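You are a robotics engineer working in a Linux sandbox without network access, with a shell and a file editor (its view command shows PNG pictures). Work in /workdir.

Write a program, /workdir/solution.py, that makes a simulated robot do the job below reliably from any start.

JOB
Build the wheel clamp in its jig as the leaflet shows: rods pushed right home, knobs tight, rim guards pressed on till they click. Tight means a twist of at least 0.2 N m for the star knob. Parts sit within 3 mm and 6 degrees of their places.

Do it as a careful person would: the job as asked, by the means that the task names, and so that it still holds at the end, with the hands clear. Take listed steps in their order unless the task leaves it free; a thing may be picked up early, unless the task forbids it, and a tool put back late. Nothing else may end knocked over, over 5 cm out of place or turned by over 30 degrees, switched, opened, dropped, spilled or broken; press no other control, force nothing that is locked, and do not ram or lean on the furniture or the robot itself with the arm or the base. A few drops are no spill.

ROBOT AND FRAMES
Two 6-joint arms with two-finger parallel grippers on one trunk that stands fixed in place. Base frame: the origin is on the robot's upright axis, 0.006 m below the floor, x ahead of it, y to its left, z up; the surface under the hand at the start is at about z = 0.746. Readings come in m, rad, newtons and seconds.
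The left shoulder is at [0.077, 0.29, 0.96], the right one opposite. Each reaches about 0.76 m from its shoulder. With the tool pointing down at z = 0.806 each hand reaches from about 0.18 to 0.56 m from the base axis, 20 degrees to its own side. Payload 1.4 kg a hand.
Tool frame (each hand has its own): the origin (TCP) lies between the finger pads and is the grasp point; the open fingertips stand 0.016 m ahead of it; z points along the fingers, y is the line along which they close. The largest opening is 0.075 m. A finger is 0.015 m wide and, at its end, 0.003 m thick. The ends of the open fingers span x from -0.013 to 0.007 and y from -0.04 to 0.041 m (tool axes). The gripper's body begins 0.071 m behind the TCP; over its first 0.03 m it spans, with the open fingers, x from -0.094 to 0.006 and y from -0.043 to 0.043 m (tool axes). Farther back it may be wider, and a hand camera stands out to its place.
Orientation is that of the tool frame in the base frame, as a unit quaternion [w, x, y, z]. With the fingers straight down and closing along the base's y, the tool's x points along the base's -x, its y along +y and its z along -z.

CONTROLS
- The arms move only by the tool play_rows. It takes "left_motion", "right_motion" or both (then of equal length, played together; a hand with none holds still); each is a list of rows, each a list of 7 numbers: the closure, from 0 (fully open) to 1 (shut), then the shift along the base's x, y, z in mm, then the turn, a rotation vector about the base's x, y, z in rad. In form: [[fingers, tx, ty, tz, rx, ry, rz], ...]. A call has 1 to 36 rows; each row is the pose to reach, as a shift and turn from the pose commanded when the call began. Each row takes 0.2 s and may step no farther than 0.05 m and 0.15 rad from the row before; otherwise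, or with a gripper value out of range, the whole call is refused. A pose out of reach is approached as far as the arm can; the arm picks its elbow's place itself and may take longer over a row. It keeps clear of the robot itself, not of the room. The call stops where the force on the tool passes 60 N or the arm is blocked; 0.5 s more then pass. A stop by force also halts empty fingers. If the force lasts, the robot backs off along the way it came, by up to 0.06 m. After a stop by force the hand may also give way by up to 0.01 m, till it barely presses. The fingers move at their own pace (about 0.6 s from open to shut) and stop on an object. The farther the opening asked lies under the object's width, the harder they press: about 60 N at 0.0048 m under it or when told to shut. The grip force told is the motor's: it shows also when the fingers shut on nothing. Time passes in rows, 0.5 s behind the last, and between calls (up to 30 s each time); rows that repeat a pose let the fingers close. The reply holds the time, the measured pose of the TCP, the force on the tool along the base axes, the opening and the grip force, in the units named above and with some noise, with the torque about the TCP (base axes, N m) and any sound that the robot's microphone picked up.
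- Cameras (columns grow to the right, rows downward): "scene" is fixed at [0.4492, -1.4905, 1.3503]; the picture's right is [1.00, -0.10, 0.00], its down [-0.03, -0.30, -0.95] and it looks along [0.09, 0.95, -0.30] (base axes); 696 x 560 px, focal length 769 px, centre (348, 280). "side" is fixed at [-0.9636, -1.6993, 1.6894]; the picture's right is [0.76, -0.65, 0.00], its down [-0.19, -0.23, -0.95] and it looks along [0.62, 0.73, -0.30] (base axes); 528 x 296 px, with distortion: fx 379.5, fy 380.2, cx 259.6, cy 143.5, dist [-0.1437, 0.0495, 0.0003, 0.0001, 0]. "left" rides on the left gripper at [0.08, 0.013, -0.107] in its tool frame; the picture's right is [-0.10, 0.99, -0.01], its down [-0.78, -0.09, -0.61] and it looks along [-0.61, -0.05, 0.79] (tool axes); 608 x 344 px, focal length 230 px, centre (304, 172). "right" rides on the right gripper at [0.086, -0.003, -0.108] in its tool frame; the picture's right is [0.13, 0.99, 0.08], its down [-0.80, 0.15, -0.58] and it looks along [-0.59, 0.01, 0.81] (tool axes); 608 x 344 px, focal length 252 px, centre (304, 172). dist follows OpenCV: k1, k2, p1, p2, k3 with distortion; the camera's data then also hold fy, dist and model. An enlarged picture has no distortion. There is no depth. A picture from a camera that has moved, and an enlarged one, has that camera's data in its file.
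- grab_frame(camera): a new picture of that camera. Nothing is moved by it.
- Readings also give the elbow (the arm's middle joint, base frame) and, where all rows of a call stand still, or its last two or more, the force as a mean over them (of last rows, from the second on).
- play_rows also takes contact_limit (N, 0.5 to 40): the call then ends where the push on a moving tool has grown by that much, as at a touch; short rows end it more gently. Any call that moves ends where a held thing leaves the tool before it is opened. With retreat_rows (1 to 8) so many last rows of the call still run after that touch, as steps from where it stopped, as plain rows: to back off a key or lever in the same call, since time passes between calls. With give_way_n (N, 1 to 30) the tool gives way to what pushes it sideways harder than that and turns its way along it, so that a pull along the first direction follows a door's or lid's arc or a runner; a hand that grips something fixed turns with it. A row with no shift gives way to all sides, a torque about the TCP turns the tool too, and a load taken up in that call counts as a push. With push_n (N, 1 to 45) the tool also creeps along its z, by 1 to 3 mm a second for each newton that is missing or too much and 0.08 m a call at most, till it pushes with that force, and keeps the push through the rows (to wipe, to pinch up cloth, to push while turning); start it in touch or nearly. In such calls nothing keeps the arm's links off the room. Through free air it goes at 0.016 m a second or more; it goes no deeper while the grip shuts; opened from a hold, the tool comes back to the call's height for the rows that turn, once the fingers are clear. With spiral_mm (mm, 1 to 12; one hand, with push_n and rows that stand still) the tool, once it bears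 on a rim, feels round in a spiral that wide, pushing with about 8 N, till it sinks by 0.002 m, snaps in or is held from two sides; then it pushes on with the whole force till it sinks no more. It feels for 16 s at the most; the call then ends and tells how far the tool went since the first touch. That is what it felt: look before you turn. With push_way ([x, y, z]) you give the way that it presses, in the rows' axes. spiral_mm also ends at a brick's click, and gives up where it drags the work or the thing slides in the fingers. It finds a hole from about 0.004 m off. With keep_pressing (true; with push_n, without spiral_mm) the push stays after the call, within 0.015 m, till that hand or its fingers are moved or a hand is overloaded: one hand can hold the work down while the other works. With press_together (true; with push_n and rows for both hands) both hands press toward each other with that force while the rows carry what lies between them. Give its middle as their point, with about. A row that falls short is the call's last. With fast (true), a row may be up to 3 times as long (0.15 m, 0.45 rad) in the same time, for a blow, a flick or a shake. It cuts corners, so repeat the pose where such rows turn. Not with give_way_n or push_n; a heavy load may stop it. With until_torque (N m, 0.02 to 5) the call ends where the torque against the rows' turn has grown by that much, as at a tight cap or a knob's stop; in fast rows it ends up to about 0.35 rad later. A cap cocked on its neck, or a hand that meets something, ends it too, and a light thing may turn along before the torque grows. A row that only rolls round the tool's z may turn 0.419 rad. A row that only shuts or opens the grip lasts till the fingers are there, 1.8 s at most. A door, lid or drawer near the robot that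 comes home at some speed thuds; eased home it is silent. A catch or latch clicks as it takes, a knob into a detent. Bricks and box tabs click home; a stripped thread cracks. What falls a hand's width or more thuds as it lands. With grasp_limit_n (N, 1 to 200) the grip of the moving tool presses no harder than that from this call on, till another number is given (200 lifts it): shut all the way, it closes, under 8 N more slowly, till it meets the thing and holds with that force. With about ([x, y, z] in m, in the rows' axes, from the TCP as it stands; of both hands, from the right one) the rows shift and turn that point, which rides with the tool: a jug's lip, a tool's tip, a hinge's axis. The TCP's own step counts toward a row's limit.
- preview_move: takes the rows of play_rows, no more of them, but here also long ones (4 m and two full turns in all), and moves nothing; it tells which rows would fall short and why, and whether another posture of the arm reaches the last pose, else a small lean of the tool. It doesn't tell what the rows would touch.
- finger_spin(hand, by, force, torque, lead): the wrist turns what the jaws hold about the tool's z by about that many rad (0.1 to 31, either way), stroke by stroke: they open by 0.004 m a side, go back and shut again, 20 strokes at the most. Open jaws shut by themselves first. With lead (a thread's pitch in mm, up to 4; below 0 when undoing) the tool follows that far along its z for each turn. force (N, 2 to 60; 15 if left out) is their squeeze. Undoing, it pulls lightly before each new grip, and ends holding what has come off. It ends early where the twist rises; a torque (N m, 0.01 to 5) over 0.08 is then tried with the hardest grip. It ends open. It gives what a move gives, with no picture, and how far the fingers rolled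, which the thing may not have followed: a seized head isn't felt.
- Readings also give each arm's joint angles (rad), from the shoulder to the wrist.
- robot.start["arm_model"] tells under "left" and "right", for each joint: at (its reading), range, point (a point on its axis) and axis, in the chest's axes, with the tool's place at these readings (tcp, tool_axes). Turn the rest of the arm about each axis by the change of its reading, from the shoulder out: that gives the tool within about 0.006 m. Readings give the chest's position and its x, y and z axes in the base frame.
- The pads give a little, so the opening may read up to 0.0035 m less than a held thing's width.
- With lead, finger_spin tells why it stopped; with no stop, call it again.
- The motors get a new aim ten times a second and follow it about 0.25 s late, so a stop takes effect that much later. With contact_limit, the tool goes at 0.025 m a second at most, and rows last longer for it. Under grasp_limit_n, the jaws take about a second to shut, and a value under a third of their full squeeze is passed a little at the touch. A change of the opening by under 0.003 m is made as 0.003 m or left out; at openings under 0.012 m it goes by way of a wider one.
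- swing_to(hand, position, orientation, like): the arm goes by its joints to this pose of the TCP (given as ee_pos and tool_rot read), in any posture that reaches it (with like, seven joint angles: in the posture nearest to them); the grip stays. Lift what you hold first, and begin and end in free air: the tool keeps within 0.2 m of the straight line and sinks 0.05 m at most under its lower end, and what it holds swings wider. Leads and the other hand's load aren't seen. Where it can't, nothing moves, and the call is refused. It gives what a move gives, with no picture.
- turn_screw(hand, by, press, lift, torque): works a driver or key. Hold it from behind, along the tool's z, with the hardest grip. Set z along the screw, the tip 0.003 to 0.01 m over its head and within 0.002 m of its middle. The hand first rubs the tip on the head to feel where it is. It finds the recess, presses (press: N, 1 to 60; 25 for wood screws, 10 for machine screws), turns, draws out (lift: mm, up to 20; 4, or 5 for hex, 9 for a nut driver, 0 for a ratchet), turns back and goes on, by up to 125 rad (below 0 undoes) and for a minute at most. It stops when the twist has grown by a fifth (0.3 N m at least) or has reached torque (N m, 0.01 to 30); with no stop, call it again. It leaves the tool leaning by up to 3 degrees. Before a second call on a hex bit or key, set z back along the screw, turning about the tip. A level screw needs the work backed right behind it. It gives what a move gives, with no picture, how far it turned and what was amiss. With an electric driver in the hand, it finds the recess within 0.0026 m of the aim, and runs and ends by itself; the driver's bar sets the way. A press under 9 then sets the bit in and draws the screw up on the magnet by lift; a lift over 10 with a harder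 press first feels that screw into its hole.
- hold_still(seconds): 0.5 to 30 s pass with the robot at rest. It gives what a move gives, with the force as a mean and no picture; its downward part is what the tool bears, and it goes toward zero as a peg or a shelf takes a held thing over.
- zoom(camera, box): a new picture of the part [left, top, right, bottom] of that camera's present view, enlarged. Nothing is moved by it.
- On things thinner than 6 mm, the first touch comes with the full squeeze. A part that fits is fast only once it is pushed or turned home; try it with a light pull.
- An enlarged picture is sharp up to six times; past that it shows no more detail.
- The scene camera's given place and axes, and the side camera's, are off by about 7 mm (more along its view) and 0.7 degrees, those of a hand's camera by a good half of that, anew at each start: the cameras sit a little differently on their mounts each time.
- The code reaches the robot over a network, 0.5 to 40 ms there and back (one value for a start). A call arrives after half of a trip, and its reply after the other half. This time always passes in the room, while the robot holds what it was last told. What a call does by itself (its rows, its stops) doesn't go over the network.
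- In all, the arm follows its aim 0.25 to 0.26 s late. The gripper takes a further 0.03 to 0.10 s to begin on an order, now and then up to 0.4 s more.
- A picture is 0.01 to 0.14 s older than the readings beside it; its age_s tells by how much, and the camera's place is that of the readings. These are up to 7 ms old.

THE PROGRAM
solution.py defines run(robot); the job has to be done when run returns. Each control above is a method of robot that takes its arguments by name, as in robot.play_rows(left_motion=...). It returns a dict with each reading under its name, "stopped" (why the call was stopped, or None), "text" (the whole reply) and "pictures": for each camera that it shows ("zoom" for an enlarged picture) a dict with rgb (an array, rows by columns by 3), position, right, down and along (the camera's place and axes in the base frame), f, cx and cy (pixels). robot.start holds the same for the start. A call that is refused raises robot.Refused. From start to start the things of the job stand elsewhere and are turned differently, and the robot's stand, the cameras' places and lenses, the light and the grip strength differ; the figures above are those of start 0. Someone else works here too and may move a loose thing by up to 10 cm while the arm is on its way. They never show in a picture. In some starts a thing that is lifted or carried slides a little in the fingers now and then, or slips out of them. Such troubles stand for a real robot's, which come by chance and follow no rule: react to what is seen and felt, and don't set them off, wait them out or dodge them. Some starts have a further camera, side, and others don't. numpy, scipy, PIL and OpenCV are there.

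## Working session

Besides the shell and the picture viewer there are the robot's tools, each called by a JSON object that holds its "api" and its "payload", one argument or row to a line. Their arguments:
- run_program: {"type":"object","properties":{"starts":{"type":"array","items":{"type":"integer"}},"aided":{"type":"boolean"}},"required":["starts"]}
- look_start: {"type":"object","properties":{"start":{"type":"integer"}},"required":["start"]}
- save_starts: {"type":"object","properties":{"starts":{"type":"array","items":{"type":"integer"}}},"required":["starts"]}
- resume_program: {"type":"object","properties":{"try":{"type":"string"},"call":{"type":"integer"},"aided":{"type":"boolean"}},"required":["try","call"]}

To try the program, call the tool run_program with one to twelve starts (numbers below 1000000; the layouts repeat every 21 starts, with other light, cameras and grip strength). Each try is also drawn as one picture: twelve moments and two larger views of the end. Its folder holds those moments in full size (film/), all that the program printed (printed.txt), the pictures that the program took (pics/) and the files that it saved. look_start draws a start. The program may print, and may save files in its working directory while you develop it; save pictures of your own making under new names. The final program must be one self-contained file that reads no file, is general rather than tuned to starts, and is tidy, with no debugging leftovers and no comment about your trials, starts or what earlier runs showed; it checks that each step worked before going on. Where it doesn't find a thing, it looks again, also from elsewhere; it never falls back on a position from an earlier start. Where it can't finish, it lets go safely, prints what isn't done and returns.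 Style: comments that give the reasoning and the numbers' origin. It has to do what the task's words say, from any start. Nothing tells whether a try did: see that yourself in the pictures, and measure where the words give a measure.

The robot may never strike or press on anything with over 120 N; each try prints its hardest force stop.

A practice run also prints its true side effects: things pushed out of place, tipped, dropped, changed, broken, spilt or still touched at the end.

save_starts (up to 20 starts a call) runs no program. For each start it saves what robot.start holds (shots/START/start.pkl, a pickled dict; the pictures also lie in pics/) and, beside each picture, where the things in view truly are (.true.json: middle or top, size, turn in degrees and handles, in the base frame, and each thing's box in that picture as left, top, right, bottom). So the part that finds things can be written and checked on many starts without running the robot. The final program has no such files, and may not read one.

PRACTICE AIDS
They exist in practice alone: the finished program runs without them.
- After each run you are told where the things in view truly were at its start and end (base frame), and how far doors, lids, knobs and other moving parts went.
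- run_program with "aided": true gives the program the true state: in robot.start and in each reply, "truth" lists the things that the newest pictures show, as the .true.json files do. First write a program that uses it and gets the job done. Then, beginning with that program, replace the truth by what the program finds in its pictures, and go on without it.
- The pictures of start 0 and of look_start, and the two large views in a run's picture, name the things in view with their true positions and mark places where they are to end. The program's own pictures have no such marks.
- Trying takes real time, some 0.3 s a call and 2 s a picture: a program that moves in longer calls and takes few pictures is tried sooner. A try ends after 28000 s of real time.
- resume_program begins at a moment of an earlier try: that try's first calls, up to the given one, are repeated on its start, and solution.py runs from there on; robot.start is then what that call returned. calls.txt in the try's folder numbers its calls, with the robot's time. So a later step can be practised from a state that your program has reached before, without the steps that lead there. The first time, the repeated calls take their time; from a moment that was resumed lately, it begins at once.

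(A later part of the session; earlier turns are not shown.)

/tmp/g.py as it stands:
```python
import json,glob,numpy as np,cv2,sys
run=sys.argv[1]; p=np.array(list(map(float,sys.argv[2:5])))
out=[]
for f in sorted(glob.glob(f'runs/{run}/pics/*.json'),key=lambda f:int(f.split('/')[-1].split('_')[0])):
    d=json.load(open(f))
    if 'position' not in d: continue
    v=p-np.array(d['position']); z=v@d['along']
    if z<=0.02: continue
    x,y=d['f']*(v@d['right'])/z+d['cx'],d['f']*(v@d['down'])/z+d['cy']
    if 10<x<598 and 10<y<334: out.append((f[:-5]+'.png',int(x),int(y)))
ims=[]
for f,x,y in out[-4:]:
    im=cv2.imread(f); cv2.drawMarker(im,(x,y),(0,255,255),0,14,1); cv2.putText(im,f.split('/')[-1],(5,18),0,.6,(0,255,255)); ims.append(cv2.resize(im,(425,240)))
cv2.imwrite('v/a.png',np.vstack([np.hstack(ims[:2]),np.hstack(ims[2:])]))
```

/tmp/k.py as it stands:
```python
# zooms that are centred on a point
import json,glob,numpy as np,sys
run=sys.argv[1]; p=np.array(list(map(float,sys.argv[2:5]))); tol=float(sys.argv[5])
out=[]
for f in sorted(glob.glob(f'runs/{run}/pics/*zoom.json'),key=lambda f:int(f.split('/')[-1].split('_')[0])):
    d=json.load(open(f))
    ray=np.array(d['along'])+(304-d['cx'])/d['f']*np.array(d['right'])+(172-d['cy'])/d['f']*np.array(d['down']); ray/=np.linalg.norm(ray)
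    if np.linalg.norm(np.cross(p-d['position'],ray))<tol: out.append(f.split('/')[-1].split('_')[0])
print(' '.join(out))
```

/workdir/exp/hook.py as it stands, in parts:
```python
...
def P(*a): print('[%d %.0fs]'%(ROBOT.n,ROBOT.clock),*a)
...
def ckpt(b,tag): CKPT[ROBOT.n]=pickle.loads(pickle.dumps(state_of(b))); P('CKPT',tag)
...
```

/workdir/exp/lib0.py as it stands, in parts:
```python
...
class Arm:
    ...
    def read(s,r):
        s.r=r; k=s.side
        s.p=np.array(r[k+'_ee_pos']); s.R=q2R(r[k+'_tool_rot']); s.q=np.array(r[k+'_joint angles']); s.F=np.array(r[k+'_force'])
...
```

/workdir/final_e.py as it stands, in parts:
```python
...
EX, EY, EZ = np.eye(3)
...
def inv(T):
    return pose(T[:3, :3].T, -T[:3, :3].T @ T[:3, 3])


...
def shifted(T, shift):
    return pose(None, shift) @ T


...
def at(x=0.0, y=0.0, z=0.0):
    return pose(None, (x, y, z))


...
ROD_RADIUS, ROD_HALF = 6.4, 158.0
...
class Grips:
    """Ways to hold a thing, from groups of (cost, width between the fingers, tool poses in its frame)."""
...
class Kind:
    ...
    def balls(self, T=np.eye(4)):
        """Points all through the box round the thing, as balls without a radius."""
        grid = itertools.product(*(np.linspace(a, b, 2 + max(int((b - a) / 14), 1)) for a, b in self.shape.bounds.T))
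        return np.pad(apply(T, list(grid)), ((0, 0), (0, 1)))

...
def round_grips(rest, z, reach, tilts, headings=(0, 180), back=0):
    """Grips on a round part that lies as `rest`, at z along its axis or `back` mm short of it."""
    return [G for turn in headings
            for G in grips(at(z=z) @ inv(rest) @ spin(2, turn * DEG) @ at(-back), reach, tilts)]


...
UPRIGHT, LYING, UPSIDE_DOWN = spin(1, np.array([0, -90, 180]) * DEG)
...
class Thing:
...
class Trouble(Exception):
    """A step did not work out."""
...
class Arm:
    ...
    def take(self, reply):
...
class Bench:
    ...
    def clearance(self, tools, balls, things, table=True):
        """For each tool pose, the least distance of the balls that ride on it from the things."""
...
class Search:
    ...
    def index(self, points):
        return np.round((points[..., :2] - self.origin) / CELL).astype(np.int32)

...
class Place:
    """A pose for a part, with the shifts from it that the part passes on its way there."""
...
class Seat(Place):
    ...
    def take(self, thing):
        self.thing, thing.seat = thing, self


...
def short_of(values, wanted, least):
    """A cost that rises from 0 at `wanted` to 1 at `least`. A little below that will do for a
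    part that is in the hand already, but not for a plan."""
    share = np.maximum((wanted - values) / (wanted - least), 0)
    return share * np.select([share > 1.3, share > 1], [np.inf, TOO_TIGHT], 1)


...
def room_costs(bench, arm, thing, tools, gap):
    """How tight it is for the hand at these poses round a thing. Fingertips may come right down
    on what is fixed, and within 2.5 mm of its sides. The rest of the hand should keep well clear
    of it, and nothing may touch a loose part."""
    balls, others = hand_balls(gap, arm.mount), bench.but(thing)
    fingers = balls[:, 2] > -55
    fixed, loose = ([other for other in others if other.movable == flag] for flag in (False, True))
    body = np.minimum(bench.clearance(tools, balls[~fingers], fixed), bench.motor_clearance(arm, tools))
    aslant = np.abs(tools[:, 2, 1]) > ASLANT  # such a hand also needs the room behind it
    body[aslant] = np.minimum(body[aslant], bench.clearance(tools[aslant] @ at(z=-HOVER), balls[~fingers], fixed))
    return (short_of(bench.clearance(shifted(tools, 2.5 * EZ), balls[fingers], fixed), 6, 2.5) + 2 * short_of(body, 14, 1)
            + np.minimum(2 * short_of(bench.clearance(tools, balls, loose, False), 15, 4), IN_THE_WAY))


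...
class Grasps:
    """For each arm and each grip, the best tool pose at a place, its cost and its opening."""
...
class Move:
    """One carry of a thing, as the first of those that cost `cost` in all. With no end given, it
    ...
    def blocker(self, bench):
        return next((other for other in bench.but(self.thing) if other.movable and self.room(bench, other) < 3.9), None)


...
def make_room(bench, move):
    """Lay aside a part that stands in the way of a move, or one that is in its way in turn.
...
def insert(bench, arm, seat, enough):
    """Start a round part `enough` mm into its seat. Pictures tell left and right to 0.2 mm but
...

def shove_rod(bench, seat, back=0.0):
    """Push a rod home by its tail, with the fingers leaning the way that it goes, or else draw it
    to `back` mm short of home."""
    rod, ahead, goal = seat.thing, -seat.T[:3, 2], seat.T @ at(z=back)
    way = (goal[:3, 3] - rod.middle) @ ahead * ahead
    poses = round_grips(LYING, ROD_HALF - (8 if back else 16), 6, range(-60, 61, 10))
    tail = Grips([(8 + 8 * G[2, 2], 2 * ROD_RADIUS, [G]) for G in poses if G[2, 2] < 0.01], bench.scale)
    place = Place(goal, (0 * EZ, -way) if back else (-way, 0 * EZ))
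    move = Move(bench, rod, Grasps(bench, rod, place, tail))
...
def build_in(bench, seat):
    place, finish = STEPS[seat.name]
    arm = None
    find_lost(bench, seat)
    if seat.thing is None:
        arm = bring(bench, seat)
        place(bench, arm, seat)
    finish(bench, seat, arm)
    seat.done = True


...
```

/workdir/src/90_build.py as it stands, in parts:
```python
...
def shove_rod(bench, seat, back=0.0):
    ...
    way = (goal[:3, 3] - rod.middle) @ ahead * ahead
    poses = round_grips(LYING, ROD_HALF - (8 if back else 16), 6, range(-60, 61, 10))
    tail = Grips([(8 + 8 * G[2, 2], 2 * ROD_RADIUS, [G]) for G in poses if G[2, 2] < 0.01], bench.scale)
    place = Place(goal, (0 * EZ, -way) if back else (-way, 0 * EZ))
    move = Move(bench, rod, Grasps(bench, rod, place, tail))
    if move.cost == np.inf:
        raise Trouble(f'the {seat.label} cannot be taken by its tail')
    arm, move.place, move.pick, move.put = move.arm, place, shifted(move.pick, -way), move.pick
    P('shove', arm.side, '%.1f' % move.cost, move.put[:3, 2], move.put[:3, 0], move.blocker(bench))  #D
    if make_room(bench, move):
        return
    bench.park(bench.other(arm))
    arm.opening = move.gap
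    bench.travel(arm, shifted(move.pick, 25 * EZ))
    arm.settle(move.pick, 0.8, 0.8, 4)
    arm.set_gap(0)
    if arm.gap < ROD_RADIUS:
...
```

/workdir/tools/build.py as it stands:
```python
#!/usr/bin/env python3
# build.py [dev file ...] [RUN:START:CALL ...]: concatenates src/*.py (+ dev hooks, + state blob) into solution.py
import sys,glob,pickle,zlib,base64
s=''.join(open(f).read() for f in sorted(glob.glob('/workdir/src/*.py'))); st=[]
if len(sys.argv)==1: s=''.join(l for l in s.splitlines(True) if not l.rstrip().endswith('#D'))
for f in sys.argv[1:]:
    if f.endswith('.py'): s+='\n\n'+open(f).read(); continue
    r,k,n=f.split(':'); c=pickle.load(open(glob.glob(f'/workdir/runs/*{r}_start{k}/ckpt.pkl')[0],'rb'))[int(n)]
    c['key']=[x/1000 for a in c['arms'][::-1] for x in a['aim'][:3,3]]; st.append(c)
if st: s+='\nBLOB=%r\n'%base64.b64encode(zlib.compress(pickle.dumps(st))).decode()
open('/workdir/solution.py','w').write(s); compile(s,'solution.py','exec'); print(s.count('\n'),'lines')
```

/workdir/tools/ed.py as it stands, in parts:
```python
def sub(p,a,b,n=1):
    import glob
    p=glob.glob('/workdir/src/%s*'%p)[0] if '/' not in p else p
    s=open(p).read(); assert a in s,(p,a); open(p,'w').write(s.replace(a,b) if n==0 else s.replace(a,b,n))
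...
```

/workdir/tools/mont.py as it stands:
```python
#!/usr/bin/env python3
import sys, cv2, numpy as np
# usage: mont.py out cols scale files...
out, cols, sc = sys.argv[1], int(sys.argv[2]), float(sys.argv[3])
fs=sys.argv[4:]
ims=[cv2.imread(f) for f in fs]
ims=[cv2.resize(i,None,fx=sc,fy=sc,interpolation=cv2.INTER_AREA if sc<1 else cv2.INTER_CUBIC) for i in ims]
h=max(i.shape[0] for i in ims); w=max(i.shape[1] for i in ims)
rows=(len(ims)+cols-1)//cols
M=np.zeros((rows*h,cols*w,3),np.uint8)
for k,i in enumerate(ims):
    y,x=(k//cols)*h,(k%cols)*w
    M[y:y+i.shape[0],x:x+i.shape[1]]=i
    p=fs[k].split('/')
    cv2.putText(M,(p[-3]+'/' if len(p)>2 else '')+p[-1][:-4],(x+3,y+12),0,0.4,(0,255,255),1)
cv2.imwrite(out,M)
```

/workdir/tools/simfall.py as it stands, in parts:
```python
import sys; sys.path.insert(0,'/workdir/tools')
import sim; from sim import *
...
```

{"api": "run_program", "payload": {
  "starts": [103,104,105,113]
}}

```text
start 103: the program ran to its end; ended at 1730 s after 1100 calls; force stops 0; side effects: none; picture: runs/086_start103/film.png
truly, at the start (base frame, m): end bracket middle [0.491, 0.375, 0.747], turned -74.0 degrees; head carriage middle [0.416, 0.209, 0.754], turned -1.0 degrees; sliding bracket middle [0.625, 0.172, 0.754], turned 59.0 degrees; guide rod middle [0.29, -0.043, 0.739], turned 172.0 degrees; guide rod middle [0.397, -0.058, 0.739], turned 172.0 degrees; clamp claw middle [0.613, -0.222, 0.763], turned -162.0 degrees; clamp claw middle [0.326, -0.228, 0.763], turned -1.0 degrees; clamp claw middle [0.508, -0.321, 0.763], turned -60.0 degrees; clamp claw middle [0.438, -0.481, 0.763], turned -55.0 degrees; star knob middle [0.6, -0.311, 0.747], turned -151.0 degrees; star knob middle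 [0.729, -0.408, 0.747], turned 2.0 degrees; rim guard middle [0.268, -0.256, 0.741], turned -22.0 degrees; rim guard middle [0.305, -0.371, 0.749], turned 58.0 degrees; rim guard middle [0.242, -0.473, 0.741], turned 148.0 degrees; rim guard middle [0.343, -0.586, 0.741], turned 145.0 degrees
truly, at the end (base frame, m): end bracket middle [0.522, 0.035, 0.779], turned -96.0 degrees; head carriage middle [0.508, -0.087, 0.785], turned 84.0 degrees; sliding bracket middle [0.495, -0.207, 0.785], turned -96.0 degrees; guide rod middle [0.469, -0.103, 0.778], turned -6.0 degrees; guide rod middle [0.543, -0.111, 0.778], turned 174.0 degrees; clamp claw middle [0.423, -0.199, 0.805], turned -159.0 degrees; clamp claw middle [0.567, -0.215, 0.805], turned -98.0 degrees; clamp claw middle [0.45, 0.041, 0.805], turned -42.0 degrees; clamp claw middle [0.594, 0.025, 0.805], turned -62.0 degrees; star knob middle [0.508, -0.087, 0.808], turned 104.0 degrees; star knob middle [0.495, -0.207, 0.808], turned -136.0 degrees; rim guard middle [0.423, -0.199, 0.836], turned 146.0 degrees; rim guard middle [0.594, 0.025, 0.836], turned 94.0 degrees; rim guard middle [0.45, 0.041, 0.836], turned -161.0 degrees; rim guard middle [0.567, -0.215, 0.836], turned -96.0 degrees
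Trying again: the head carriage is gone from its place
The clamp is built.

start 104: the program ran to its end; ended at 2907 s after 1733 calls; force stops 0; side effects: none; picture: runs/086_start104/film.png
truly, at the start (base frame, m): end bracket middle [0.502, 0.25, 0.75], turned -127.0 degrees; head carriage middle [0.233, 0.261, 0.757], turned -164.0 degrees; sliding bracket middle [0.485, 0.357, 0.757], turned -75.0 degrees; guide rod middle [0.258, -0.039, 0.755], turned -176.0 degrees; guide rod middle [0.306, -0.035, 0.755], turned -176.0 degrees; clamp claw middle [0.61, -0.386, 0.766], turned 5.0 degrees; clamp claw middle [0.444, -0.268, 0.766], turned 21.0 degrees; clamp claw middle [0.229, -0.207, 0.766], turned 35.0 degrees; clamp claw middle [0.463, -0.213, 0.766], turned 62.0 degrees; star knob middle [0.522, -0.262, 0.749], turned -32.0 degrees; star knob middle [0.422, -0.338, 0.749], turned 100.0 degrees; rim guard middle [0.3, -0.294, 0.751], turned -20.0 degrees; rim guard middle [0.302, -0.37, 0.753], turned -60.0 degrees; rim guard middle [0.232, -0.317, 0.744], turned -137.0 degrees; rim guard middle [0.311, -0.581, 0.744], turned 33.0 degrees
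truly, at the end (base frame, m): end bracket middle [0.448, 0.068, 0.791], turned -57.0 degrees; head carriage middle [0.472, 0.021, 0.799], turned -60.0 degrees; sliding bracket middle [0.568, -0.137, 0.777], turned -62.0 degrees; guide rod middle [0.555, -0.198, 0.775], turned 74.0 degrees; guide rod middle [0.553, -0.041, 0.776], turned 66.0 degrees; clamp claw middle [0.61, -0.386, 0.766], turned 5.0 degrees; clamp claw middle [0.329, 0.017, 0.766], turned 30.0 degrees; clamp claw middle [0.229, -0.207, 0.766], turned 35.0 degrees; clamp claw middle [0.376, -0.371, 0.744], turned -166.0 degrees; star knob middle [0.522, -0.262, 0.749], turned -32.0 degrees; star knob middle [0.559, -0.209, 0.75], turned -16.0 degrees; rim guard middle [0.3, -0.294, 0.751], turned -20.0 degrees; rim guard middle [0.338, -0.243, 0.746], turned -121.0 degrees; rim guard middle [0.232, -0.317, 0.744], turned -137.0 degrees; rim guard middle [0.311, -0.581, 0.744], turned 33.0 degrees
Trying again: the left arm did not get there (stopped in row 1 (left hand): the held thing left the tool; the commanded pose is now the measured one)
Trying again: the right arm did not get there (stopped in row 14 (right hand): the arm was blocked (hand on something outside); the commanded pose is now the measured one)
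Trying again: a star knob was not found
Trying again: the guide rod is not in its bores
Trying again: the guide rod was not found
Trying again: the guide rod was not found
Trying again: the guide rod was not found
Trying again: the guide rod was not found
Stopped: the guide rod was not found. Not done: near guide rod, star knob of the head carriage, star knob of the sliding bracket, far claw of the end bracket, far claw of the sliding bracket, near claw of the end bracket, near claw of the sliding bracket, rim guard on the far claw of the end bracket, rim guard on the far claw of the sliding bracket, rim guard on the near claw of the end bracket, rim guard on the near claw of the sliding bracket.

start 105: the program ran to its end; ended at 2000 s after 1276 calls; force stops 0; side effects: none; picture: runs/086_start105/film.png
truly, at the start (base frame, m): end bracket middle [0.624, 0.329, 0.761], turned 100.0 degrees; head carriage middle [0.361, 0.375, 0.767], turned -129.0 degrees; sliding bracket middle [0.468, 0.47, 0.767], turned 1.0 degrees; guide rod middle [0.321, 0.015, 0.752], turned -178.0 degrees; guide rod middle [0.424, 0.062, 0.752], turned -175.0 degrees; clamp claw middle [0.492, -0.306, 0.776], turned -147.0 degrees; clamp claw middle [0.569, -0.329, 0.776], turned 156.0 degrees; clamp claw middle [0.707, -0.271, 0.776], turned 81.0 degrees; clamp claw middle [0.638, -0.112, 0.776], turned 62.0 degrees; star knob middle [0.568, -0.154, 0.76], turned -154.0 degrees; star knob middle [0.721, -0.175, 0.76], turned -150.0 degrees; rim guard middle [0.479, -0.156, 0.755], turned 150.0 degrees; rim guard middle [0.325, -0.253, 0.755], turned -50.0 degrees; rim guard middle [0.422, -0.455, 0.755], turned 158.0 degrees; rim guard middle [0.407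, -0.4, 0.762], turned 31.0 degrees
truly, at the end (base frame, m): end bracket middle [0.534, 0.201, 0.792], turned -87.0 degrees; head carriage middle [0.542, 0.079, 0.799], turned -86.0 degrees; sliding bracket middle [0.55, -0.042, 0.799], turned -86.0 degrees; guide rod middle [0.581, 0.059, 0.791], turned 4.0 degrees; guide rod middle [0.506, 0.055, 0.791], turned 4.0 degrees; clamp claw middle [0.462, 0.195, 0.819], turned -121.0 degrees; clamp claw middle [0.606, 0.203, 0.819], turned -150.0 degrees; clamp claw middle [0.478, -0.046, 0.819], turned 87.0 degrees; clamp claw middle [0.622, -0.037, 0.819], turned 58.0 degrees; star knob middle [0.542, 0.079, 0.821], turned -163.0 degrees; star knob middle [0.55, -0.042, 0.821], turned -157.0 degrees; rim guard middle [0.606, 0.203, 0.849], turned 99.0 degrees; rim guard middle [0.462, 0.195, 0.849], turned -113.0 degrees; rim guard middle [0.622, -0.037, 0.849], turned 84.0 degrees; rim guard middle [0.478, -0.046, 0.849], turned 126.0 degrees
Trying again: the left arm did not get there (stopped in row 2 (left hand): the held thing left the tool; the commanded pose is now the measured one)
The clamp is built.

start 113: the program ran to its end; ended at 2110 s after 1397 calls; force stops 1, the hardest at 60 N; side effects: none; picture: runs/086_start113/film.png
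truly, at the start (base frame, m): end bracket middle [0.666, 0.368, 0.754], turned 148.0 degrees; head carriage middle [0.426, 0.538, 0.761], turned 79.0 degrees; sliding bracket middle [0.458, 0.359, 0.761], turned -74.0 degrees; guide rod middle [0.3, 0.12, 0.759], turned -2.0 degrees; guide rod middle [0.36, 0.113, 0.754], turned -93.0 degrees; clamp claw middle [0.245, -0.399, 0.771], turned 123.0 degrees; clamp claw middle [0.259, 0.124, 0.771], turned -54.0 degrees; clamp claw middle [0.561, -0.174, 0.771], turned -171.0 degrees; clamp claw middle [0.431, -0.338, 0.771], turned 68.0 degrees; star knob middle [0.609, 0.01, 0.754], turned 95.0 degrees; star knob middle [0.576, -0.123, 0.754], turned -168.0 degrees; rim guard middle [0.271, -0.081, 0.748], turned 161.0 degrees; rim guard middle [0.257, -0.213, 0.748], turned -22.0 degrees; rim guard middle [0.241, -0.257, 0.748], turned 35.0 degrees; rim guard middle [0.256, -0.344, 0.748], turned -17.0 degrees
truly, at the end (base frame, m): end bracket middle [0.495, 0.246, 0.787], turned -91.0 degrees; head carriage middle [0.492, 0.119, 0.794], turned 88.0 degrees; sliding bracket middle [0.488, -0.005, 0.794], turned -92.0 degrees; guide rod middle [0.452, 0.099, 0.786], turned -2.0 degrees; guide rod middle [0.529, 0.096, 0.786], turned 178.0 degrees; clamp claw middle [0.413, -0.004, 0.815], turned -131.0 degrees; clamp claw middle [0.563, -0.007, 0.815], turned -179.0 degrees; clamp claw middle [0.571, 0.243, 0.815], turned 88.0 degrees; star knob middle [0.492, 0.119, 0.817], turned -173.0 degrees; star knob middle [0.488, -0.005, 0.817], turned -128.0 degrees; rim guard middle [0.571, 0.243, 0.846], turned 90.0 degrees; rim guard middle [0.413, -0.004, 0.846], turned 139.0 degrees; rim guard middle [0.563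, -0.007, 0.846], turned 161.0 degrees
Trying again: the end bracket is gone from its place
Trying again: the right arm did not get there (stopped in row 4 (right hand): the force on the tool passed its limit at 60 N (the readings are from after the stop); the commanded pose is now the measured one)
Trying again: the right arm did not get there (it fell short)
The clamp is built.
```

```bash
cd /workdir; python3 /tmp/g.py 086_start113 0.420 0.247 0.846 2>&1 | tail -3; python3 /tmp/k.py 086_start113 0.420 0.247 0.846 0.03; cat > /tmp/w.py <<'EOF'
import json,glob,numpy as np,sys
run=sys.argv[1]; a,b=map(int,sys.argv[2:4]); out=[]
for f in sorted(glob.glob(f'runs/{run}/pics/*zoom.json'),key=lambda f:int(f.split('/')[-1].split('_')[0])):
    n=int(f.split('/')[-1].split('_')[0])
    if not a<=n<=b: continue
    d=json.load(open(f)); p=np.array(d['position'])
    ray=np.array(d['along'])+(304-d['cx'])/d['f']*np.array(d['right'])+(172-d['cy'])/d['f']*np.array(d['down'])
    q=p+ray*(0.77-p[2])/ray[2]
    out.append('%d:%.0f,%.0f'%(n,100*q[0],100*q[1]))
print(' '.join(out))
EOF
python3 /tmp/w.py 086_start104 300 900
```

```text
053 299 300 302 304 311 1034 1035 1037 1039 1041 1043 1045 1047 1054 1060 1372 1373 1375 1377 1379 1381 1383 1389 1398
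301:46,35 303:39,34 305:36,34 309:46,35 312:49,-15 313:49,-15 315:50,-15 317:50,-15 319:49,-15 321:50,-15 323:51,-15 325:49,-15 333:50,-15 337:28,-5 339:31,-14 343:29,-6 345:30,-7 349:30,-4 351:50,-37 357:45,-21 359:49,-19 410:49,-10 412:45,-26 416:45,-26 418:45,-26 422:48,-26 424:35,3 431:33,2 433:24,-5 435:26,-14 437:26,7 441:24,-6 443:25,-7 448:24,-3 450:42,-37 455:41,-21 457:44,-20 483:42,-33 486:42,-32 488:42,-31 497:43,-38 500:81,-63 509:56,-22 512:65,-19 514:58,-28 516:59,-9 518:57,-11 520:58,-12 523:57,-12 525:55,-21 527:55,-22 530:56,-20 532:57,-10 534:58,-12 536:57,-13 595:52,0 597:108,34 599:33,-41 601:34,-40 603:31,-0 605:34,-1 607:54,-21 609:55,-22 612:56,-20 614:73,-71 616:75,-71 618:73,-70 675:51,1 677:106,33 680:33,-41 682:34,-40 684:31,-0 686:34,-1 688:55,-21 690:55,-22 692:73,-74 694:74,-73 696:73,-72 698:77,-71 756:52,1 758:108,34 760:33,-41 762:34,-40 764:31,-0 766:34,-1 768:55,-21 770:55,-22 772:40,-74 774:52,-18 778:51,-14 781:50,-15 838:51,0 840:108,34 842:33,-41 844:34,-40 846:31,-0 848:34,-1 850:55,-21 852:55,-22 862:45,-17 864:59,-12 866:46,-27
```

View /workdir/v/a.png

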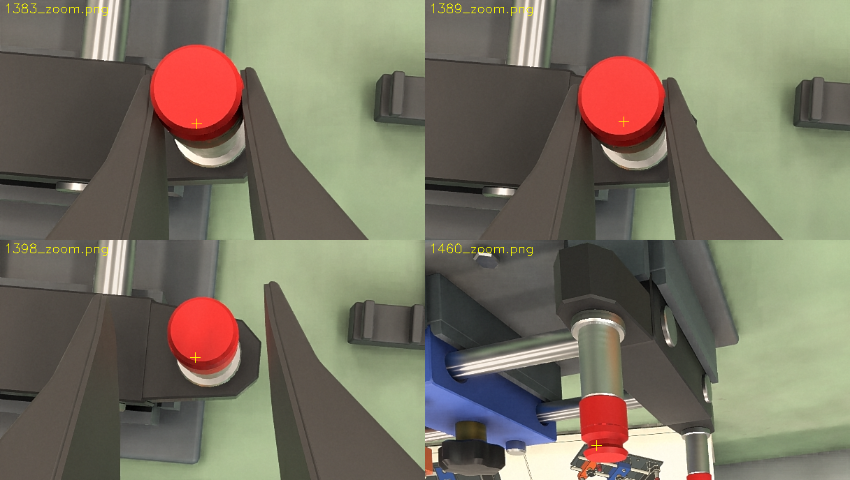

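View /workdir/runs/086_start104/film.png

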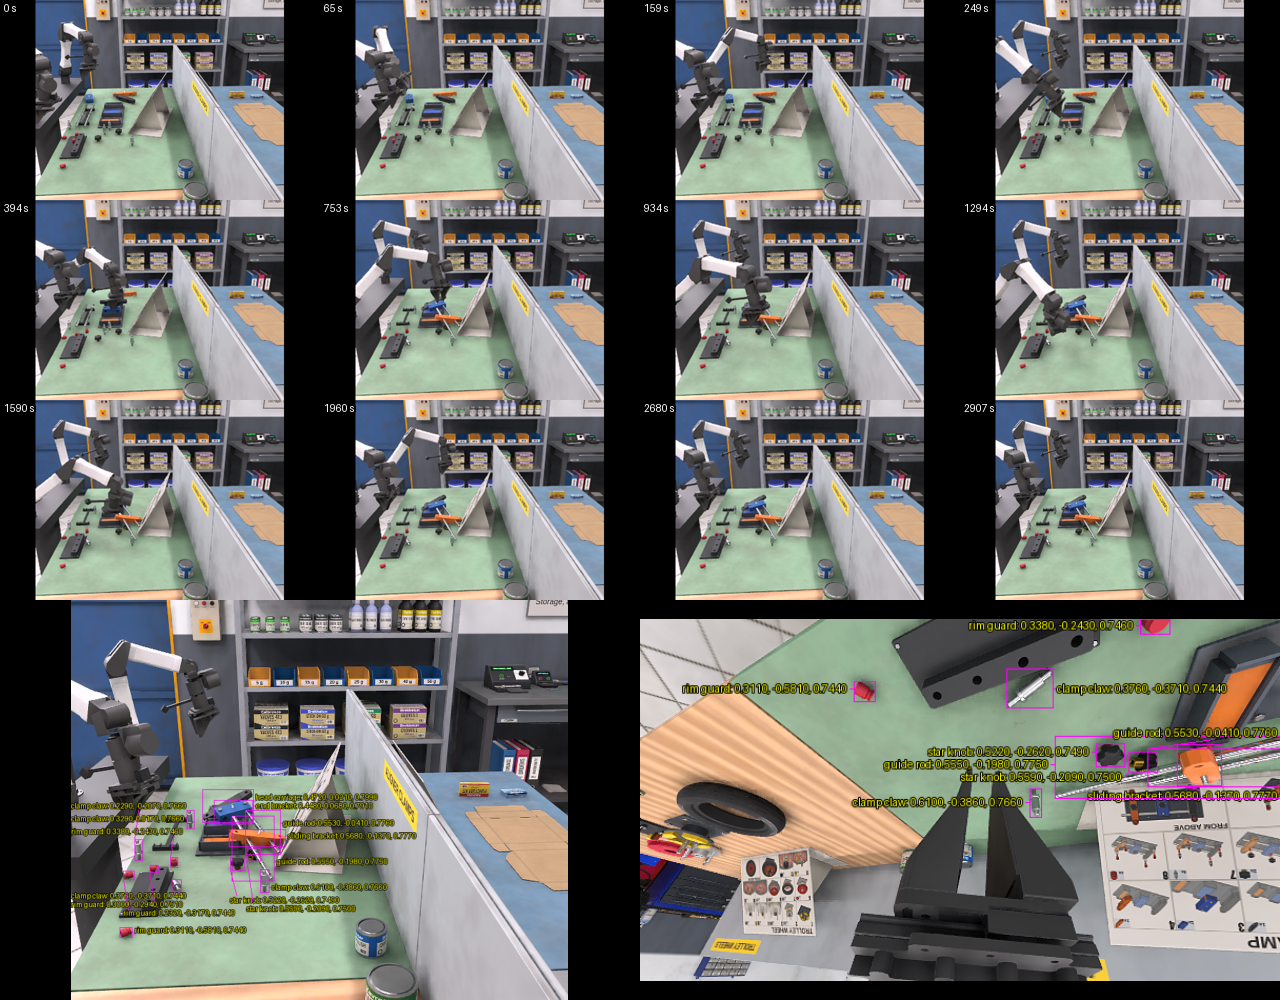

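```bash
cd /workdir && p=runs/086_start104/pics; python3 tools/mont.py v/a.png 4 0.55 $(for n in 455 457 483 486 488 497 500 509 512 514 516 525; do echo $p/${n}_zoom.png; done); python3 - <<'EOF'
import json,glob,numpy as np
def show(run,a,b):
    pics=sorted(int(f.split('/')[-1].split('_')[0]) for f in glob.glob(f'runs/{run}/pics/*zoom.json'))
    calls=[l.split() for l in open(f'runs/{run}/calls.txt')]
    z=[c for c in calls if c[3]=='zoom']; m={c[0]:p for c,p in zip(z,pics)}; inv={p:int(c) for c,p in m.items()}
    print(' '.join('%s:%s%s'%(c[0],c[1],'[z%d]'%m[c[0]] if c[0] in m else c[3][0].replace('p','')) for c in calls[inv[a]-1:inv[b]]))
    for p in pics:
        if a<=p<=b: d=json.load(open(f'runs/{run}/pics/{p}_zoom.json')); print(p,d['position'],d['along'],d['right'])
show('086_start104',483,509)
EOF
```

```text
437:674.8[z483] 438:677.0 439:677.7 440:677.7[z486] 441:679.5 442:679.5[z488] 443:680.5 444:681.3 445:682.0 446:684.1 447:684.9 448:685.7 449:688.4 450:690.4 451:690.4[z497] 452:693.9 453:695.4 454:695.5[z500] 455:699.0 456:700.3 457:701.7 458:702.4 459:703.1 460:704.1 461:706.0 462:709.8 463:709.9[z509]
483 [0.3922, -0.2232, 0.8752] [0.1601, -0.8734, -0.4601] [0.9702, 0.225, -0.0895]
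486 [0.3938, -0.2238, 0.8496] [0.1544, -0.8736, -0.4616] [0.9707, 0.2214, -0.0943]
488 [0.3948, -0.2227, 0.8357] [0.1552, -0.8735, -0.4614] [0.9707, 0.2214, -0.0927]
497 [0.3765, -0.2376, 0.8808] [0.2053, -0.8468, -0.4907] [0.9774, 0.2028, 0.0589]
500 [0.3933, -0.1498, 0.9426] [0.6021, -0.7863, -0.1383] [0.7245, 0.6109, -0.3191]
509 [0.4456, -0.2457, 0.9759] [0.6292, 0.2851, -0.7231] [-0.4373, 0.8989, -0.0261]
```

View /workdir/v/a.png

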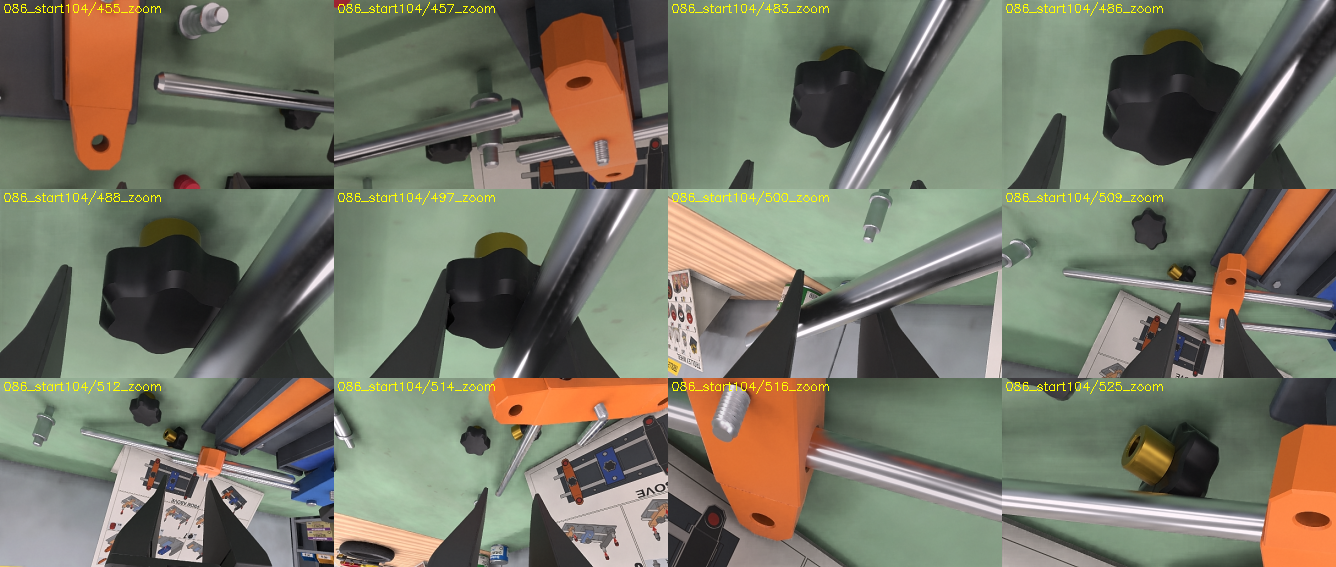

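```bash
cd /workdir && sed -n 140,340p src/80_plan.py
```

```text
    """Tool poses for each grip (second axis) and each way that a part may lie or lean at a place."""
    twins = kind.twins if place.twins is None else place.twins
    lying = (place.T @ twins)[:, None] + np.zeros_like(grips)
    middle, floor = apply(place.T, kind.middle), apply(place.T, kind.shape.corners)[:, 2].min()
    poses = []
    for lean in place.leans:
        T = lying.copy()
        if lean:
            # A bracket leans about its length, a small part about the line from pad to pad.
            axes = lying[..., :3, 0] if kind.name in POCKET_Y else (lying @ grips)[..., :3, 1]
            R = Rotation.from_rotvec(axes.reshape(-1, 3) * lean * DEG).as_matrix().reshape(*T.shape[:2], 3, 3)
            T[..., :3, :] = R @ shifted(T, -middle)[..., :3, :]
            lowest = (T[..., 2, :3] @ kind.shape.corners.T).min(-1) + T[..., 2, 3]
            T[..., :3, 3] += middle * [1, 1, 0] + (floor - lowest)[..., None] * EZ
        poses.append(T @ grips)
    return np.vstack(poses), np.repeat(np.abs(place.leans) / 15, len(twins))


class Grasps:
    """For each arm and each grip, the best tool pose at a place, its cost and its opening."""

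    def __init__(self, bench, thing, place, grips=None):
        self.place, self.grips = place, grips or thing.kind.grips
        self.tools, self.costs, self.gaps = map(np.array, zip(*(
            best_tools(bench, arm, thing, place, self.grips) for arm in bench.arms)))


class Move:
    """One carry of a thing, as the first of those that cost `cost` in all. With no end given, it
    is laid wherever that is easiest once it is in the hand."""

    def __init__(self, bench, thing, start, end=None, cost=None):
        costs = start.costs + (end.costs if end else 0)
        a, g = np.unravel_index(costs.argmin(), costs.shape)
        self.thing, self.arm, self.place = thing, bench.arms[a], end and end.place
        self.cost, self.gap = costs.min() if cost is None else cost, start.gaps[a, g]
        self.pick, self.put = start.tools[a, g], end and end.tools[a, g]
        self.rough, self.drags = start.grips is thing.kind.rough, start.grips is thing.kind.drags

    def room(self, bench, other):
        """How far another thing stays from the hand and from what it carries."""
        def leaving(tool):
            tools = np.array([shifted(tool, share * HOVER * way_out(tool)) for share in (0, 0.5, 1)])
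            return bench.clearance(tools, hand, [other], False).min()

        hand = hand_balls(self.gap, self.arm.mount)
        if self.place is None:
            return leaving(self.pick)
        path = np.array([shifted(self.put, shift) for shift in np.linspace(*self.place.way, 20)])
        return min(leaving(self.pick), bench.clearance(path, self.laden, [other], False).min(), leaving(path[-1]))

    @property
    def laden(self):
        return np.vstack([hand_balls(self.gap, self.arm.mount), self.thing.kind.balls(inv(self.pick) @ self.thing.T)])

    def blocker(self, bench):
        return next((other for other in bench.but(self.thing) if other.movable and self.room(bench, other) < 3.9), None)


def free_places(bench, thing, rests, waiting=None):
    """Places on the mat, well clear of everything, of the way that the rods have to go, and of
    the move that is `waiting` for this thing to make room. Those near both arms come first."""
    grid = np.stack(np.meshgrid(range(100, 900, 10), range(-800, 801, 10), [bench.table + 3], indexing='ij'), -1)
    spots, kind = grid.reshape(-1, 3), thing.kind
    room = np.min([bench.on_mat(spots) / 2.5] + [other.distance(spots, 150) for other in bench.but(thing)], 0)
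    if thing.name in SMALL_PARTS and any(seat.name == 'guide rod' and not seat.done for seat in bench.seats):
        across, along, _ = apply(inv(bench.jig.T), spots).T
        room = np.minimum(room, np.maximum(np.abs(across) - 75, along))
    far = np.sort([np.linalg.norm((spots - arm.base[:3, 3])[:, :2], axis=1) for arm in bench.arms], 0)
    places, leans = [], LEANS.get(thing.name, (0,))
    if thing.name in POCKET_Y and thing.T[2, 2] > 0.5:
        rests, leans = rests[:1], (0,)  # a bracket that is upright is kept so
    for rest in rests:
        rest = at(*-apply(rest, kind.middle)[:2]) @ rest
        for lying in spin(2, heading(bench.jig.T[:3, 0]) + np.arange(0, kind.period(rest), 45 * DEG)) @ rest:
            steps = np.unique(np.round(kind.balls(lying)[:, :2] / 10).astype(int) @ [grid.shape[1], 1])
            least = room.take(np.arange(len(spots))[:, None] + steps, mode='clip').min(1)
            merits = np.where((least > 12) & (far[0] < 620), np.minimum(least, 45) - far[1] / 15, -np.inf)
            for _ in range(12):
                if merits.max() > -np.inf:
                    spot = spots[merits.argmax()]
                    merits[np.linalg.norm(spots - spot, axis=1) < 80] = -np.inf
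                    T = shifted(lying, spot - 3 * EZ)
                    if (bench.clearance(T[None], kind.balls(), bench.but(thing), False)[0] > 8
                            and (not waiting or waiting.room(bench, Thing(kind, T)) > 15)):
                        places.append(Place(T, leans=leans))
    return places


def carry_costs(starts, ends):
    """The cost of one carry from each of the starts to each of the ends."""
    first, last = (np.array([grasps.costs.ravel() for grasps in some]) for some in (starts, ends))
    here, there = (np.array([grasps.place.T[:3, 3] for grasps in some]) for some in (starts, ends))
    return 3 + (first[:, None] + last).min(2) + np.linalg.norm(here[:, None] - there, axis=2) / 500


def square_moves(bench, things, seat, waiting):
    """First moves in a square grip: straight to the seat, or if that is hard by way of other places."""
    starts = {thing: Grasps(bench, thing, Place(thing.T)) for thing in things}
    goals = {thing: Grasps(bench, thing, seat) for thing in things} if seat else {}
    moves = [Move(bench, thing, starts[thing], goal, carry_costs([starts[thing]], [goal])[0, 0])
             for thing, goal in goals.items()]
    thing, kind = min(things, key=lambda thing: starts[thing].costs.min()), things[0].kind
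    for rests, enough in ((kind.rests[:1], 9), (kind.rests, 25)):
        if min((move.cost for move in moves), default=np.inf) < enough or starts[thing].costs.min() >= TOO_TIGHT:
            break
        places = free_places(bench, thing, rests, waiting)
        if not places:
            continue
        puts = [Grasps(bench, thing, place) for place in places]
        if seat is None:
            onward = 2 * np.array([cost_when_due(bench, thing, place.T) for place in places])
        else:
            picks = [Grasps(bench, thing, Place(place.T)) for place in places] if any(places[0].leans) else puts
            onward, between = carry_costs(picks, [goals[thing]])[:, 0], carry_costs(picks, puts)
            for _ in range(3):
                onward = np.minimum(onward, (between + onward).min(1))
        totals = carry_costs([starts[thing]], puts)[0] + onward
        moves.append(Move(bench, thing, starts[thing], puts[totals.argmin()], totals.min()))
    return moves


def pinned(bench, thing):
    """Whether a thing lies under another, such as a bracket's ear, and cannot go straight up."""
    lifted = np.array([shifted(thing.T, height * EZ) for height in range(30, 100, 10)])
    return bench.clearance(lifted, thing.kind.balls(), [other for other in bench.things if other.seat], False).min() < 3


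def ways_from_under(bench, thing):
    """Free shifts, first up and then sideways, after which a thing can go right up; short ones first.
    It is raised just off the ground, or else to between the rack's top and the brackets' ears."""
    ways = []
    for way in np.vstack([circle(length, rise, 12) for rise in (5, 24) for length in (20, 35, 50)]):
        path = np.array([shifted(thing.T, way * [share, share, 1]) for share in (0.1, 0.4, 0.7, 1)])
        if (bench.clearance(path, thing.kind.balls(), bench.but(thing), False).min() > 1
                and not any(pinned(bench, Thing(thing.kind, T)) for T in path[2:])):
            ways.append(way)
    return ways


def when_due(bench, thing):
    """The bench as it will be when a part's turn comes, with the clamp built that far."""
    turn = max(k for k, seat in enumerate(bench.seats) if seat.name == thing.name)
    later = copy.copy(bench)
    later.things = ([other for other in bench.things if not other.kind.part]
                    + [Thing(bench.kinds[seat.name], seat.T, seat) for seat in bench.seats[:turn]])
    return later


def cost_when_due(bench, thing, T):
    """How hard a part would be to take from this pose when its turn comes."""
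    later = when_due(bench, thing)
    return TOO_TIGHT if pinned(later, Thing(thing.kind, T)) else Grasps(later, thing, Place(T)).costs.min()


def aim_drag(bench, move):
    """Choose the way in which a thing is slid, or a rod rolled, to where it is easier to take.
    False if that way is barred, or no grip serves at its end either."""
    def taking(way):
        return min(Grasps(bench, thing, Place(shifted(thing.T, way)), grips).costs.min() + extra
                   for grips, extra in ((thing.kind.grips, 0), (thing.kind.rough, 10)) if len(grips.poses))

    def room(way):
        path = np.array([shifted(move.pick, share * way) for share in np.linspace(0, 1, 9)])
        return bench.clearance(path, move.laden, [other for other in bench.things if not other.loose], False)

    def barred(way):
        off_mat = min(bench.on_mat(thing.corners).min(), 15) - bench.on_mat(thing.corners + way).min()
        return max(min(room(way)[0], 3) - room(way).min(), off_mat, 0)

    def dislike(way):
        return (min(taking(way), 50) + 30 * pinned(bench, Thing(thing.kind, shifted(thing.T, way))) - room(way).mean()
                + 100 * barred(way) - 100 * min(move.arm.joints(shifted(move.pick, way))[1], 0.6))

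    thing = move.thing
    ways = unit(np.cross(thing.T[:3, 2], [EZ, -EZ])) if thing.name == 'guide rod' else circle(1, 0, 16)
    # A knob should come so near that it is within reach even if it falls over.
    lengths = (80, 55, 30) if thing.name == 'star knob' else (40, 25, 15)
    way = min((length * way for length in lengths for way in ways), key=dislike)
    move.place, move.put = Place(shifted(thing.T, way), (-way, 0 * EZ)), shifted(move.pick, way)
    return taking(way) < TOO_TIGHT and barred(way) < 2


def plan(bench, things, seat=None, waiting=None):
    """The first move of the easiest way to get one of the things to the seat, or just aside."""
    for thing in things:
        thing.T = grounded(bench, thing.kind, thing.T, thing.middle + EZ)
    kind = things[0].kind
    free = [thing for thing in things if not pinned(bench, thing) or ways_from_under(bench, thing)]
    free = free or ([] if len(kind.drags.poses) else things)
    moves = square_moves(bench, free, seat, waiting) if free else []
    for some, grips in ((free, kind.rough), (things, kind.drags)):
        if len(grips.poses) and not any(move.cost < TOO_TIGHT for move in moves):
            moves += [Move(bench, thing, Grasps(bench, thing, Place(thing.T), grips)) for thing in some]
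    if not any(move.cost < np.inf for move in moves):
        raise Lost(things[0], 'lies where no grip serves')
    best = min(moves, key=lambda move: move.cost)
    if best.drags and not aim_drag(bench, best):
        # Then a grip that is only a little too tight is the better try.
        return min(moves, key=lambda move: move.cost + 5 * TOO_TIGHT * move.drags)
    return best
```

```bash
cd /workdir && python3 - <<'EOF'
import sys; sys.path.insert(0,'/workdir/tools')
from ed import *
s=open('src/90_build.py').read()
a=s.index('def shove_rod('); b=s.index("    P('shove', arm.side")
s=s[:a]+'''def tail_move(bench, seat, rod, back=0.0):
    """The move that slides a rod along its bores to `back` mm short of home, held by its tail
    with the fingers leaning towards its tip."""
    ahead, goal = -seat.T[:3, 2], seat.T @ at(z=back)
    way = (goal[:3, 3] - rod.middle) @ ahead * ahead
    poses = round_grips(LYING, ROD_HALF - (8 if back else 16), 6, range(-60, 61, 10))
    tail = Grips([(8 + 8 * G[2, 2], 2 * ROD_RADIUS, [G]) for G in poses if G[2, 2] < 0.01], bench.scale)
    place = Place(goal, (0 * EZ, -way) if back else (-way, 0 * EZ))
    move = Move(bench, rod, Grasps(bench, rod, place, tail))
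    move.place, move.pick, move.put = place, shifted(move.pick, -way), move.pick
    return move


def clear_for_shove(bench, seat):
    """Lay aside what would hinder pushing a rod home, while that rod does not lie over it yet."""
    rod = Thing(bench.kinds[seat.name], shifted(seat.T, seat.way[1]))
    for _ in range(8):
        if not make_room(bench, tail_move(bench, seat, rod)):
            return


def shove_rod(bench, seat, back=0.0):
    """Push a rod home by its tail, or else draw it to `back` mm short of home."""
    rod, ahead = seat.thing, -seat.T[:3, 2]
    move = tail_move(bench, seat, rod, back)
    if move.cost == np.inf:
        raise Trouble(f'the {seat.label} cannot be taken by its tail')
    arm, goal, way = move.arm, move.place.T, (move.put - move.pick)[:3, 3]
'''+s[b:]
open('src/90_build.py','w').write(s)
sub('95_','''    if seat.thing is None:
        arm = bring''','''    if seat.thing is None:
        if seat.name == 'guide rod':
            clear_for_shove(bench, seat)
        arm = bring''')
sub('80_','''    return (short_of(bench.clearance(shifted(tools, 2.5 * EZ), balls[fingers], fixed), 6, 2.5) + 2 * short_of(body, 14, 1)
''','''    # A rod that runs between the fingers would be hooked by the part that they take from under it.
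    jaws = np.vstack([balls[fingers], [(-3, side * gap / 6, z, 3) for side in (-1, 1) for z in range(-54, 0, 14)]])
    return (short_of(bench.clearance(shifted(tools, 2.5 * EZ), jaws, fixed), 6, 2.5) + 2 * short_of(body, 14, 1)
''')
EOF
python3 tools/build.py; cp solution.py final_f.py; cp final_e.py solution.py
cat > /tmp/t.py <<'EOF'
import pickle,glob,zlib,base64,numpy as np,time
def load(f):
    g={}; exec(open(f).read()+'\n'+open('/workdir/exp/hook.py').read(),g); return g
E,F=load('/workdir/final_e.py'),load('/workdir/final_f.py')
st=pickle.load(open(glob.glob('/workdir/shots/*/start.pkl')[0],'rb'))
class R: pass
def bench(g,c):
    g['BLOB']=base64.b64encode(zlib.compress(pickle.dumps([c]))); r=R(); r.start=dict(st); return g['restore'](r)
n=diff=0
for f in sorted(glob.glob('/workdir/runs/05[12]*/ckpt.pkl')):
    C=[c for c in pickle.load(open(f,'rb')).values() if len(c['done'])==4]
    if not C: continue
    e,b=bench(E,C[0]),bench(F,C[0])
    for t,u in zip(e.things,b.things):
        if t.loose:
            for k in ('grips','rough','drags'):
                if len(getattr(t.kind,k).poses):
                    x=E['Grasps'](e,t,E['Place'](t.T),getattr(t.kind,k)).costs.min(); y=F['Grasps'](b,u,F['Place'](u.T),getattr(u.kind,k)).costs.min(); n+=1
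                    if x!=y and abs(x-y)>.2: diff+=1; print(f[14:25],t.name,k,round(x,1),round(y,1))
    seat=b.seats[4]; rod=F['Thing'](b.kinds[seat.name],F['shifted'](seat.T,seat.way[1])); m=F['tail_move'](b,seat,rod); bl=m.blocker(b)
    # a knob right under the half-inserted rod
    res=[]
    for g,bb in ((E,e),(F,b)):
        r=[t for t in bb.things if t.name=='guide rod' and t.loose][0]; r.T=rod.T; bb.seats[4].take(r)
        k=[t for t in bb.things if t.name=='star knob'][0]; p=g['apply'](rod.T,100*g['EZ']); k.T=g['at'](p[0]-8,p[1],bb.table)
        G=g['Grasps'](bb,k,g['Place'](k.T)); T=G.tools.reshape(-1,4,4)[G.costs.argmin()]
        res.append('%.0f/%.1f'%(G.costs.min(),abs(T[:3,1]@rod.T[:3,2])))
        for s in bb.seats[5:]:
            th=g['Thing'](bb.kinds[s.name],s.T,s); w=g['when_due'](bb,th); w.things=[t for t in w.things if t.seat is None or bb.seats.index(t.seat)<bb.seats.index(s)]
            res.append(round(float(g['Grasps'](w,th,s).costs.min()),1))
    print(f[14:25],'tail %.1f'%m.cost,bl and bl.name,'under',res[0],res[11],'seats same',res[1:11]==res[12:])
print(n,diff)
EOF
time python3 /tmp/t.py; awk 'length>125' final_f.py
```

```text
3169 lines
051_start42 tail 2.2 None under 0/0.2 inf/1.0 seats same True
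051_start45 tail 2.2 clamp claw under 0/0.1 inf/1.0 seats same True
051_start46 tail 2.6 clamp claw under 0/0.2 inf/1.0 seats same True
051_start47 tail 2.2 None under 3/0.3 inf/1.0 seats same True
051_start49 tail 2.4 clamp claw under 0/0.2 inf/1.0 seats same True
051_start50 tail 2.2 None under 0/0.3 inf/1.0 seats same True
051_start51 tail 2.4 clamp claw under 0/0.3 inf/1.0 seats same True
051_start53 tail 2.8 clamp claw under 0/0.1 inf/1.0 seats same True
052_start54 tail 2.2 clamp claw under 0/0.1 inf/1.0 seats same True
052_start56 tail 2.4 clamp claw under 0/0.2 inf/1.0 seats same True
052_start57 tail 2.3 None under 12/0.3 inf/1.0 seats same True
052_start58 tail 2.2 None under 0/0.3 inf/1.0 seats same True
052_start59 tail 2.2 clamp claw under 0/0.1 inf/1.0 seats same True
052_start60 tail 2.2 None under 0/0.2 inf/1.0 seats same True
052_start61 tail 2.2 None under 0/0.4 inf/1.0 seats same True
052_start70 tail 2.4 clamp claw under 0/0.2 inf/1.0 seats same True
368 0
real	2m0.732s
user	2m6.472s
sys	0m0.889s
```

```bash
cd /workdir && python3 tools/build.py && cmp solution.py final_f.py && echo same && diff final_e.py solution.py | grep -c '^[<>]' && sed -n '/^def shove_rod/,/^def rod_short/p' solution.py
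```

```text
3169 lines
same
32
def shove_rod(bench, seat, back=0.0):
    """Push a rod home by its tail, or else draw it to `back` mm short of home."""
    rod, ahead = seat.thing, -seat.T[:3, 2]
    move = tail_move(bench, seat, rod, back)
    if move.cost == np.inf:
        raise Trouble(f'the {seat.label} cannot be taken by its tail')
    arm, goal, way = move.arm, move.place.T, (move.put - move.pick)[:3, 3]
    if make_room(bench, move):
        return
    bench.park(bench.other(arm))
    arm.opening = move.gap
    bench.travel(arm, shifted(move.pick, 25 * EZ))
    arm.settle(move.pick, 0.8, 0.8, 4)
    arm.set_gap(0)
    if arm.gap < ROD_RADIUS:
        raise Lost(rod, 'is not in its bores')
    # A tail held too low lifts the tip by four times as much; held too high, it barely lowers it.
    short = glide(arm, shifted(move.put, 1.5 * EZ), way)
    if back:
        seat.firm = False
    elif short > 15:
        # Its tip has met a bore's edge; stirring the tail helps it in.
        for stir in circle(3, 0, 4) @ seat.T[:3, :3].T:
            arm.push(shifted(move.put, -short * ahead), 8 * ahead + stir)
        arm.push(arm.tool, 3 * ahead)
    else:
        arm.push(move.put, 18 * ahead, rows=8)
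        arm.push(move.put, 3 * ahead)
        seat.firm = True
    rod.T = shifted(goal, min((arm.tool - move.put)[:3, 3] @ ahead, back) * ahead)
    let_go(arm, move.gap)


def rod_short(bench, seat):
```

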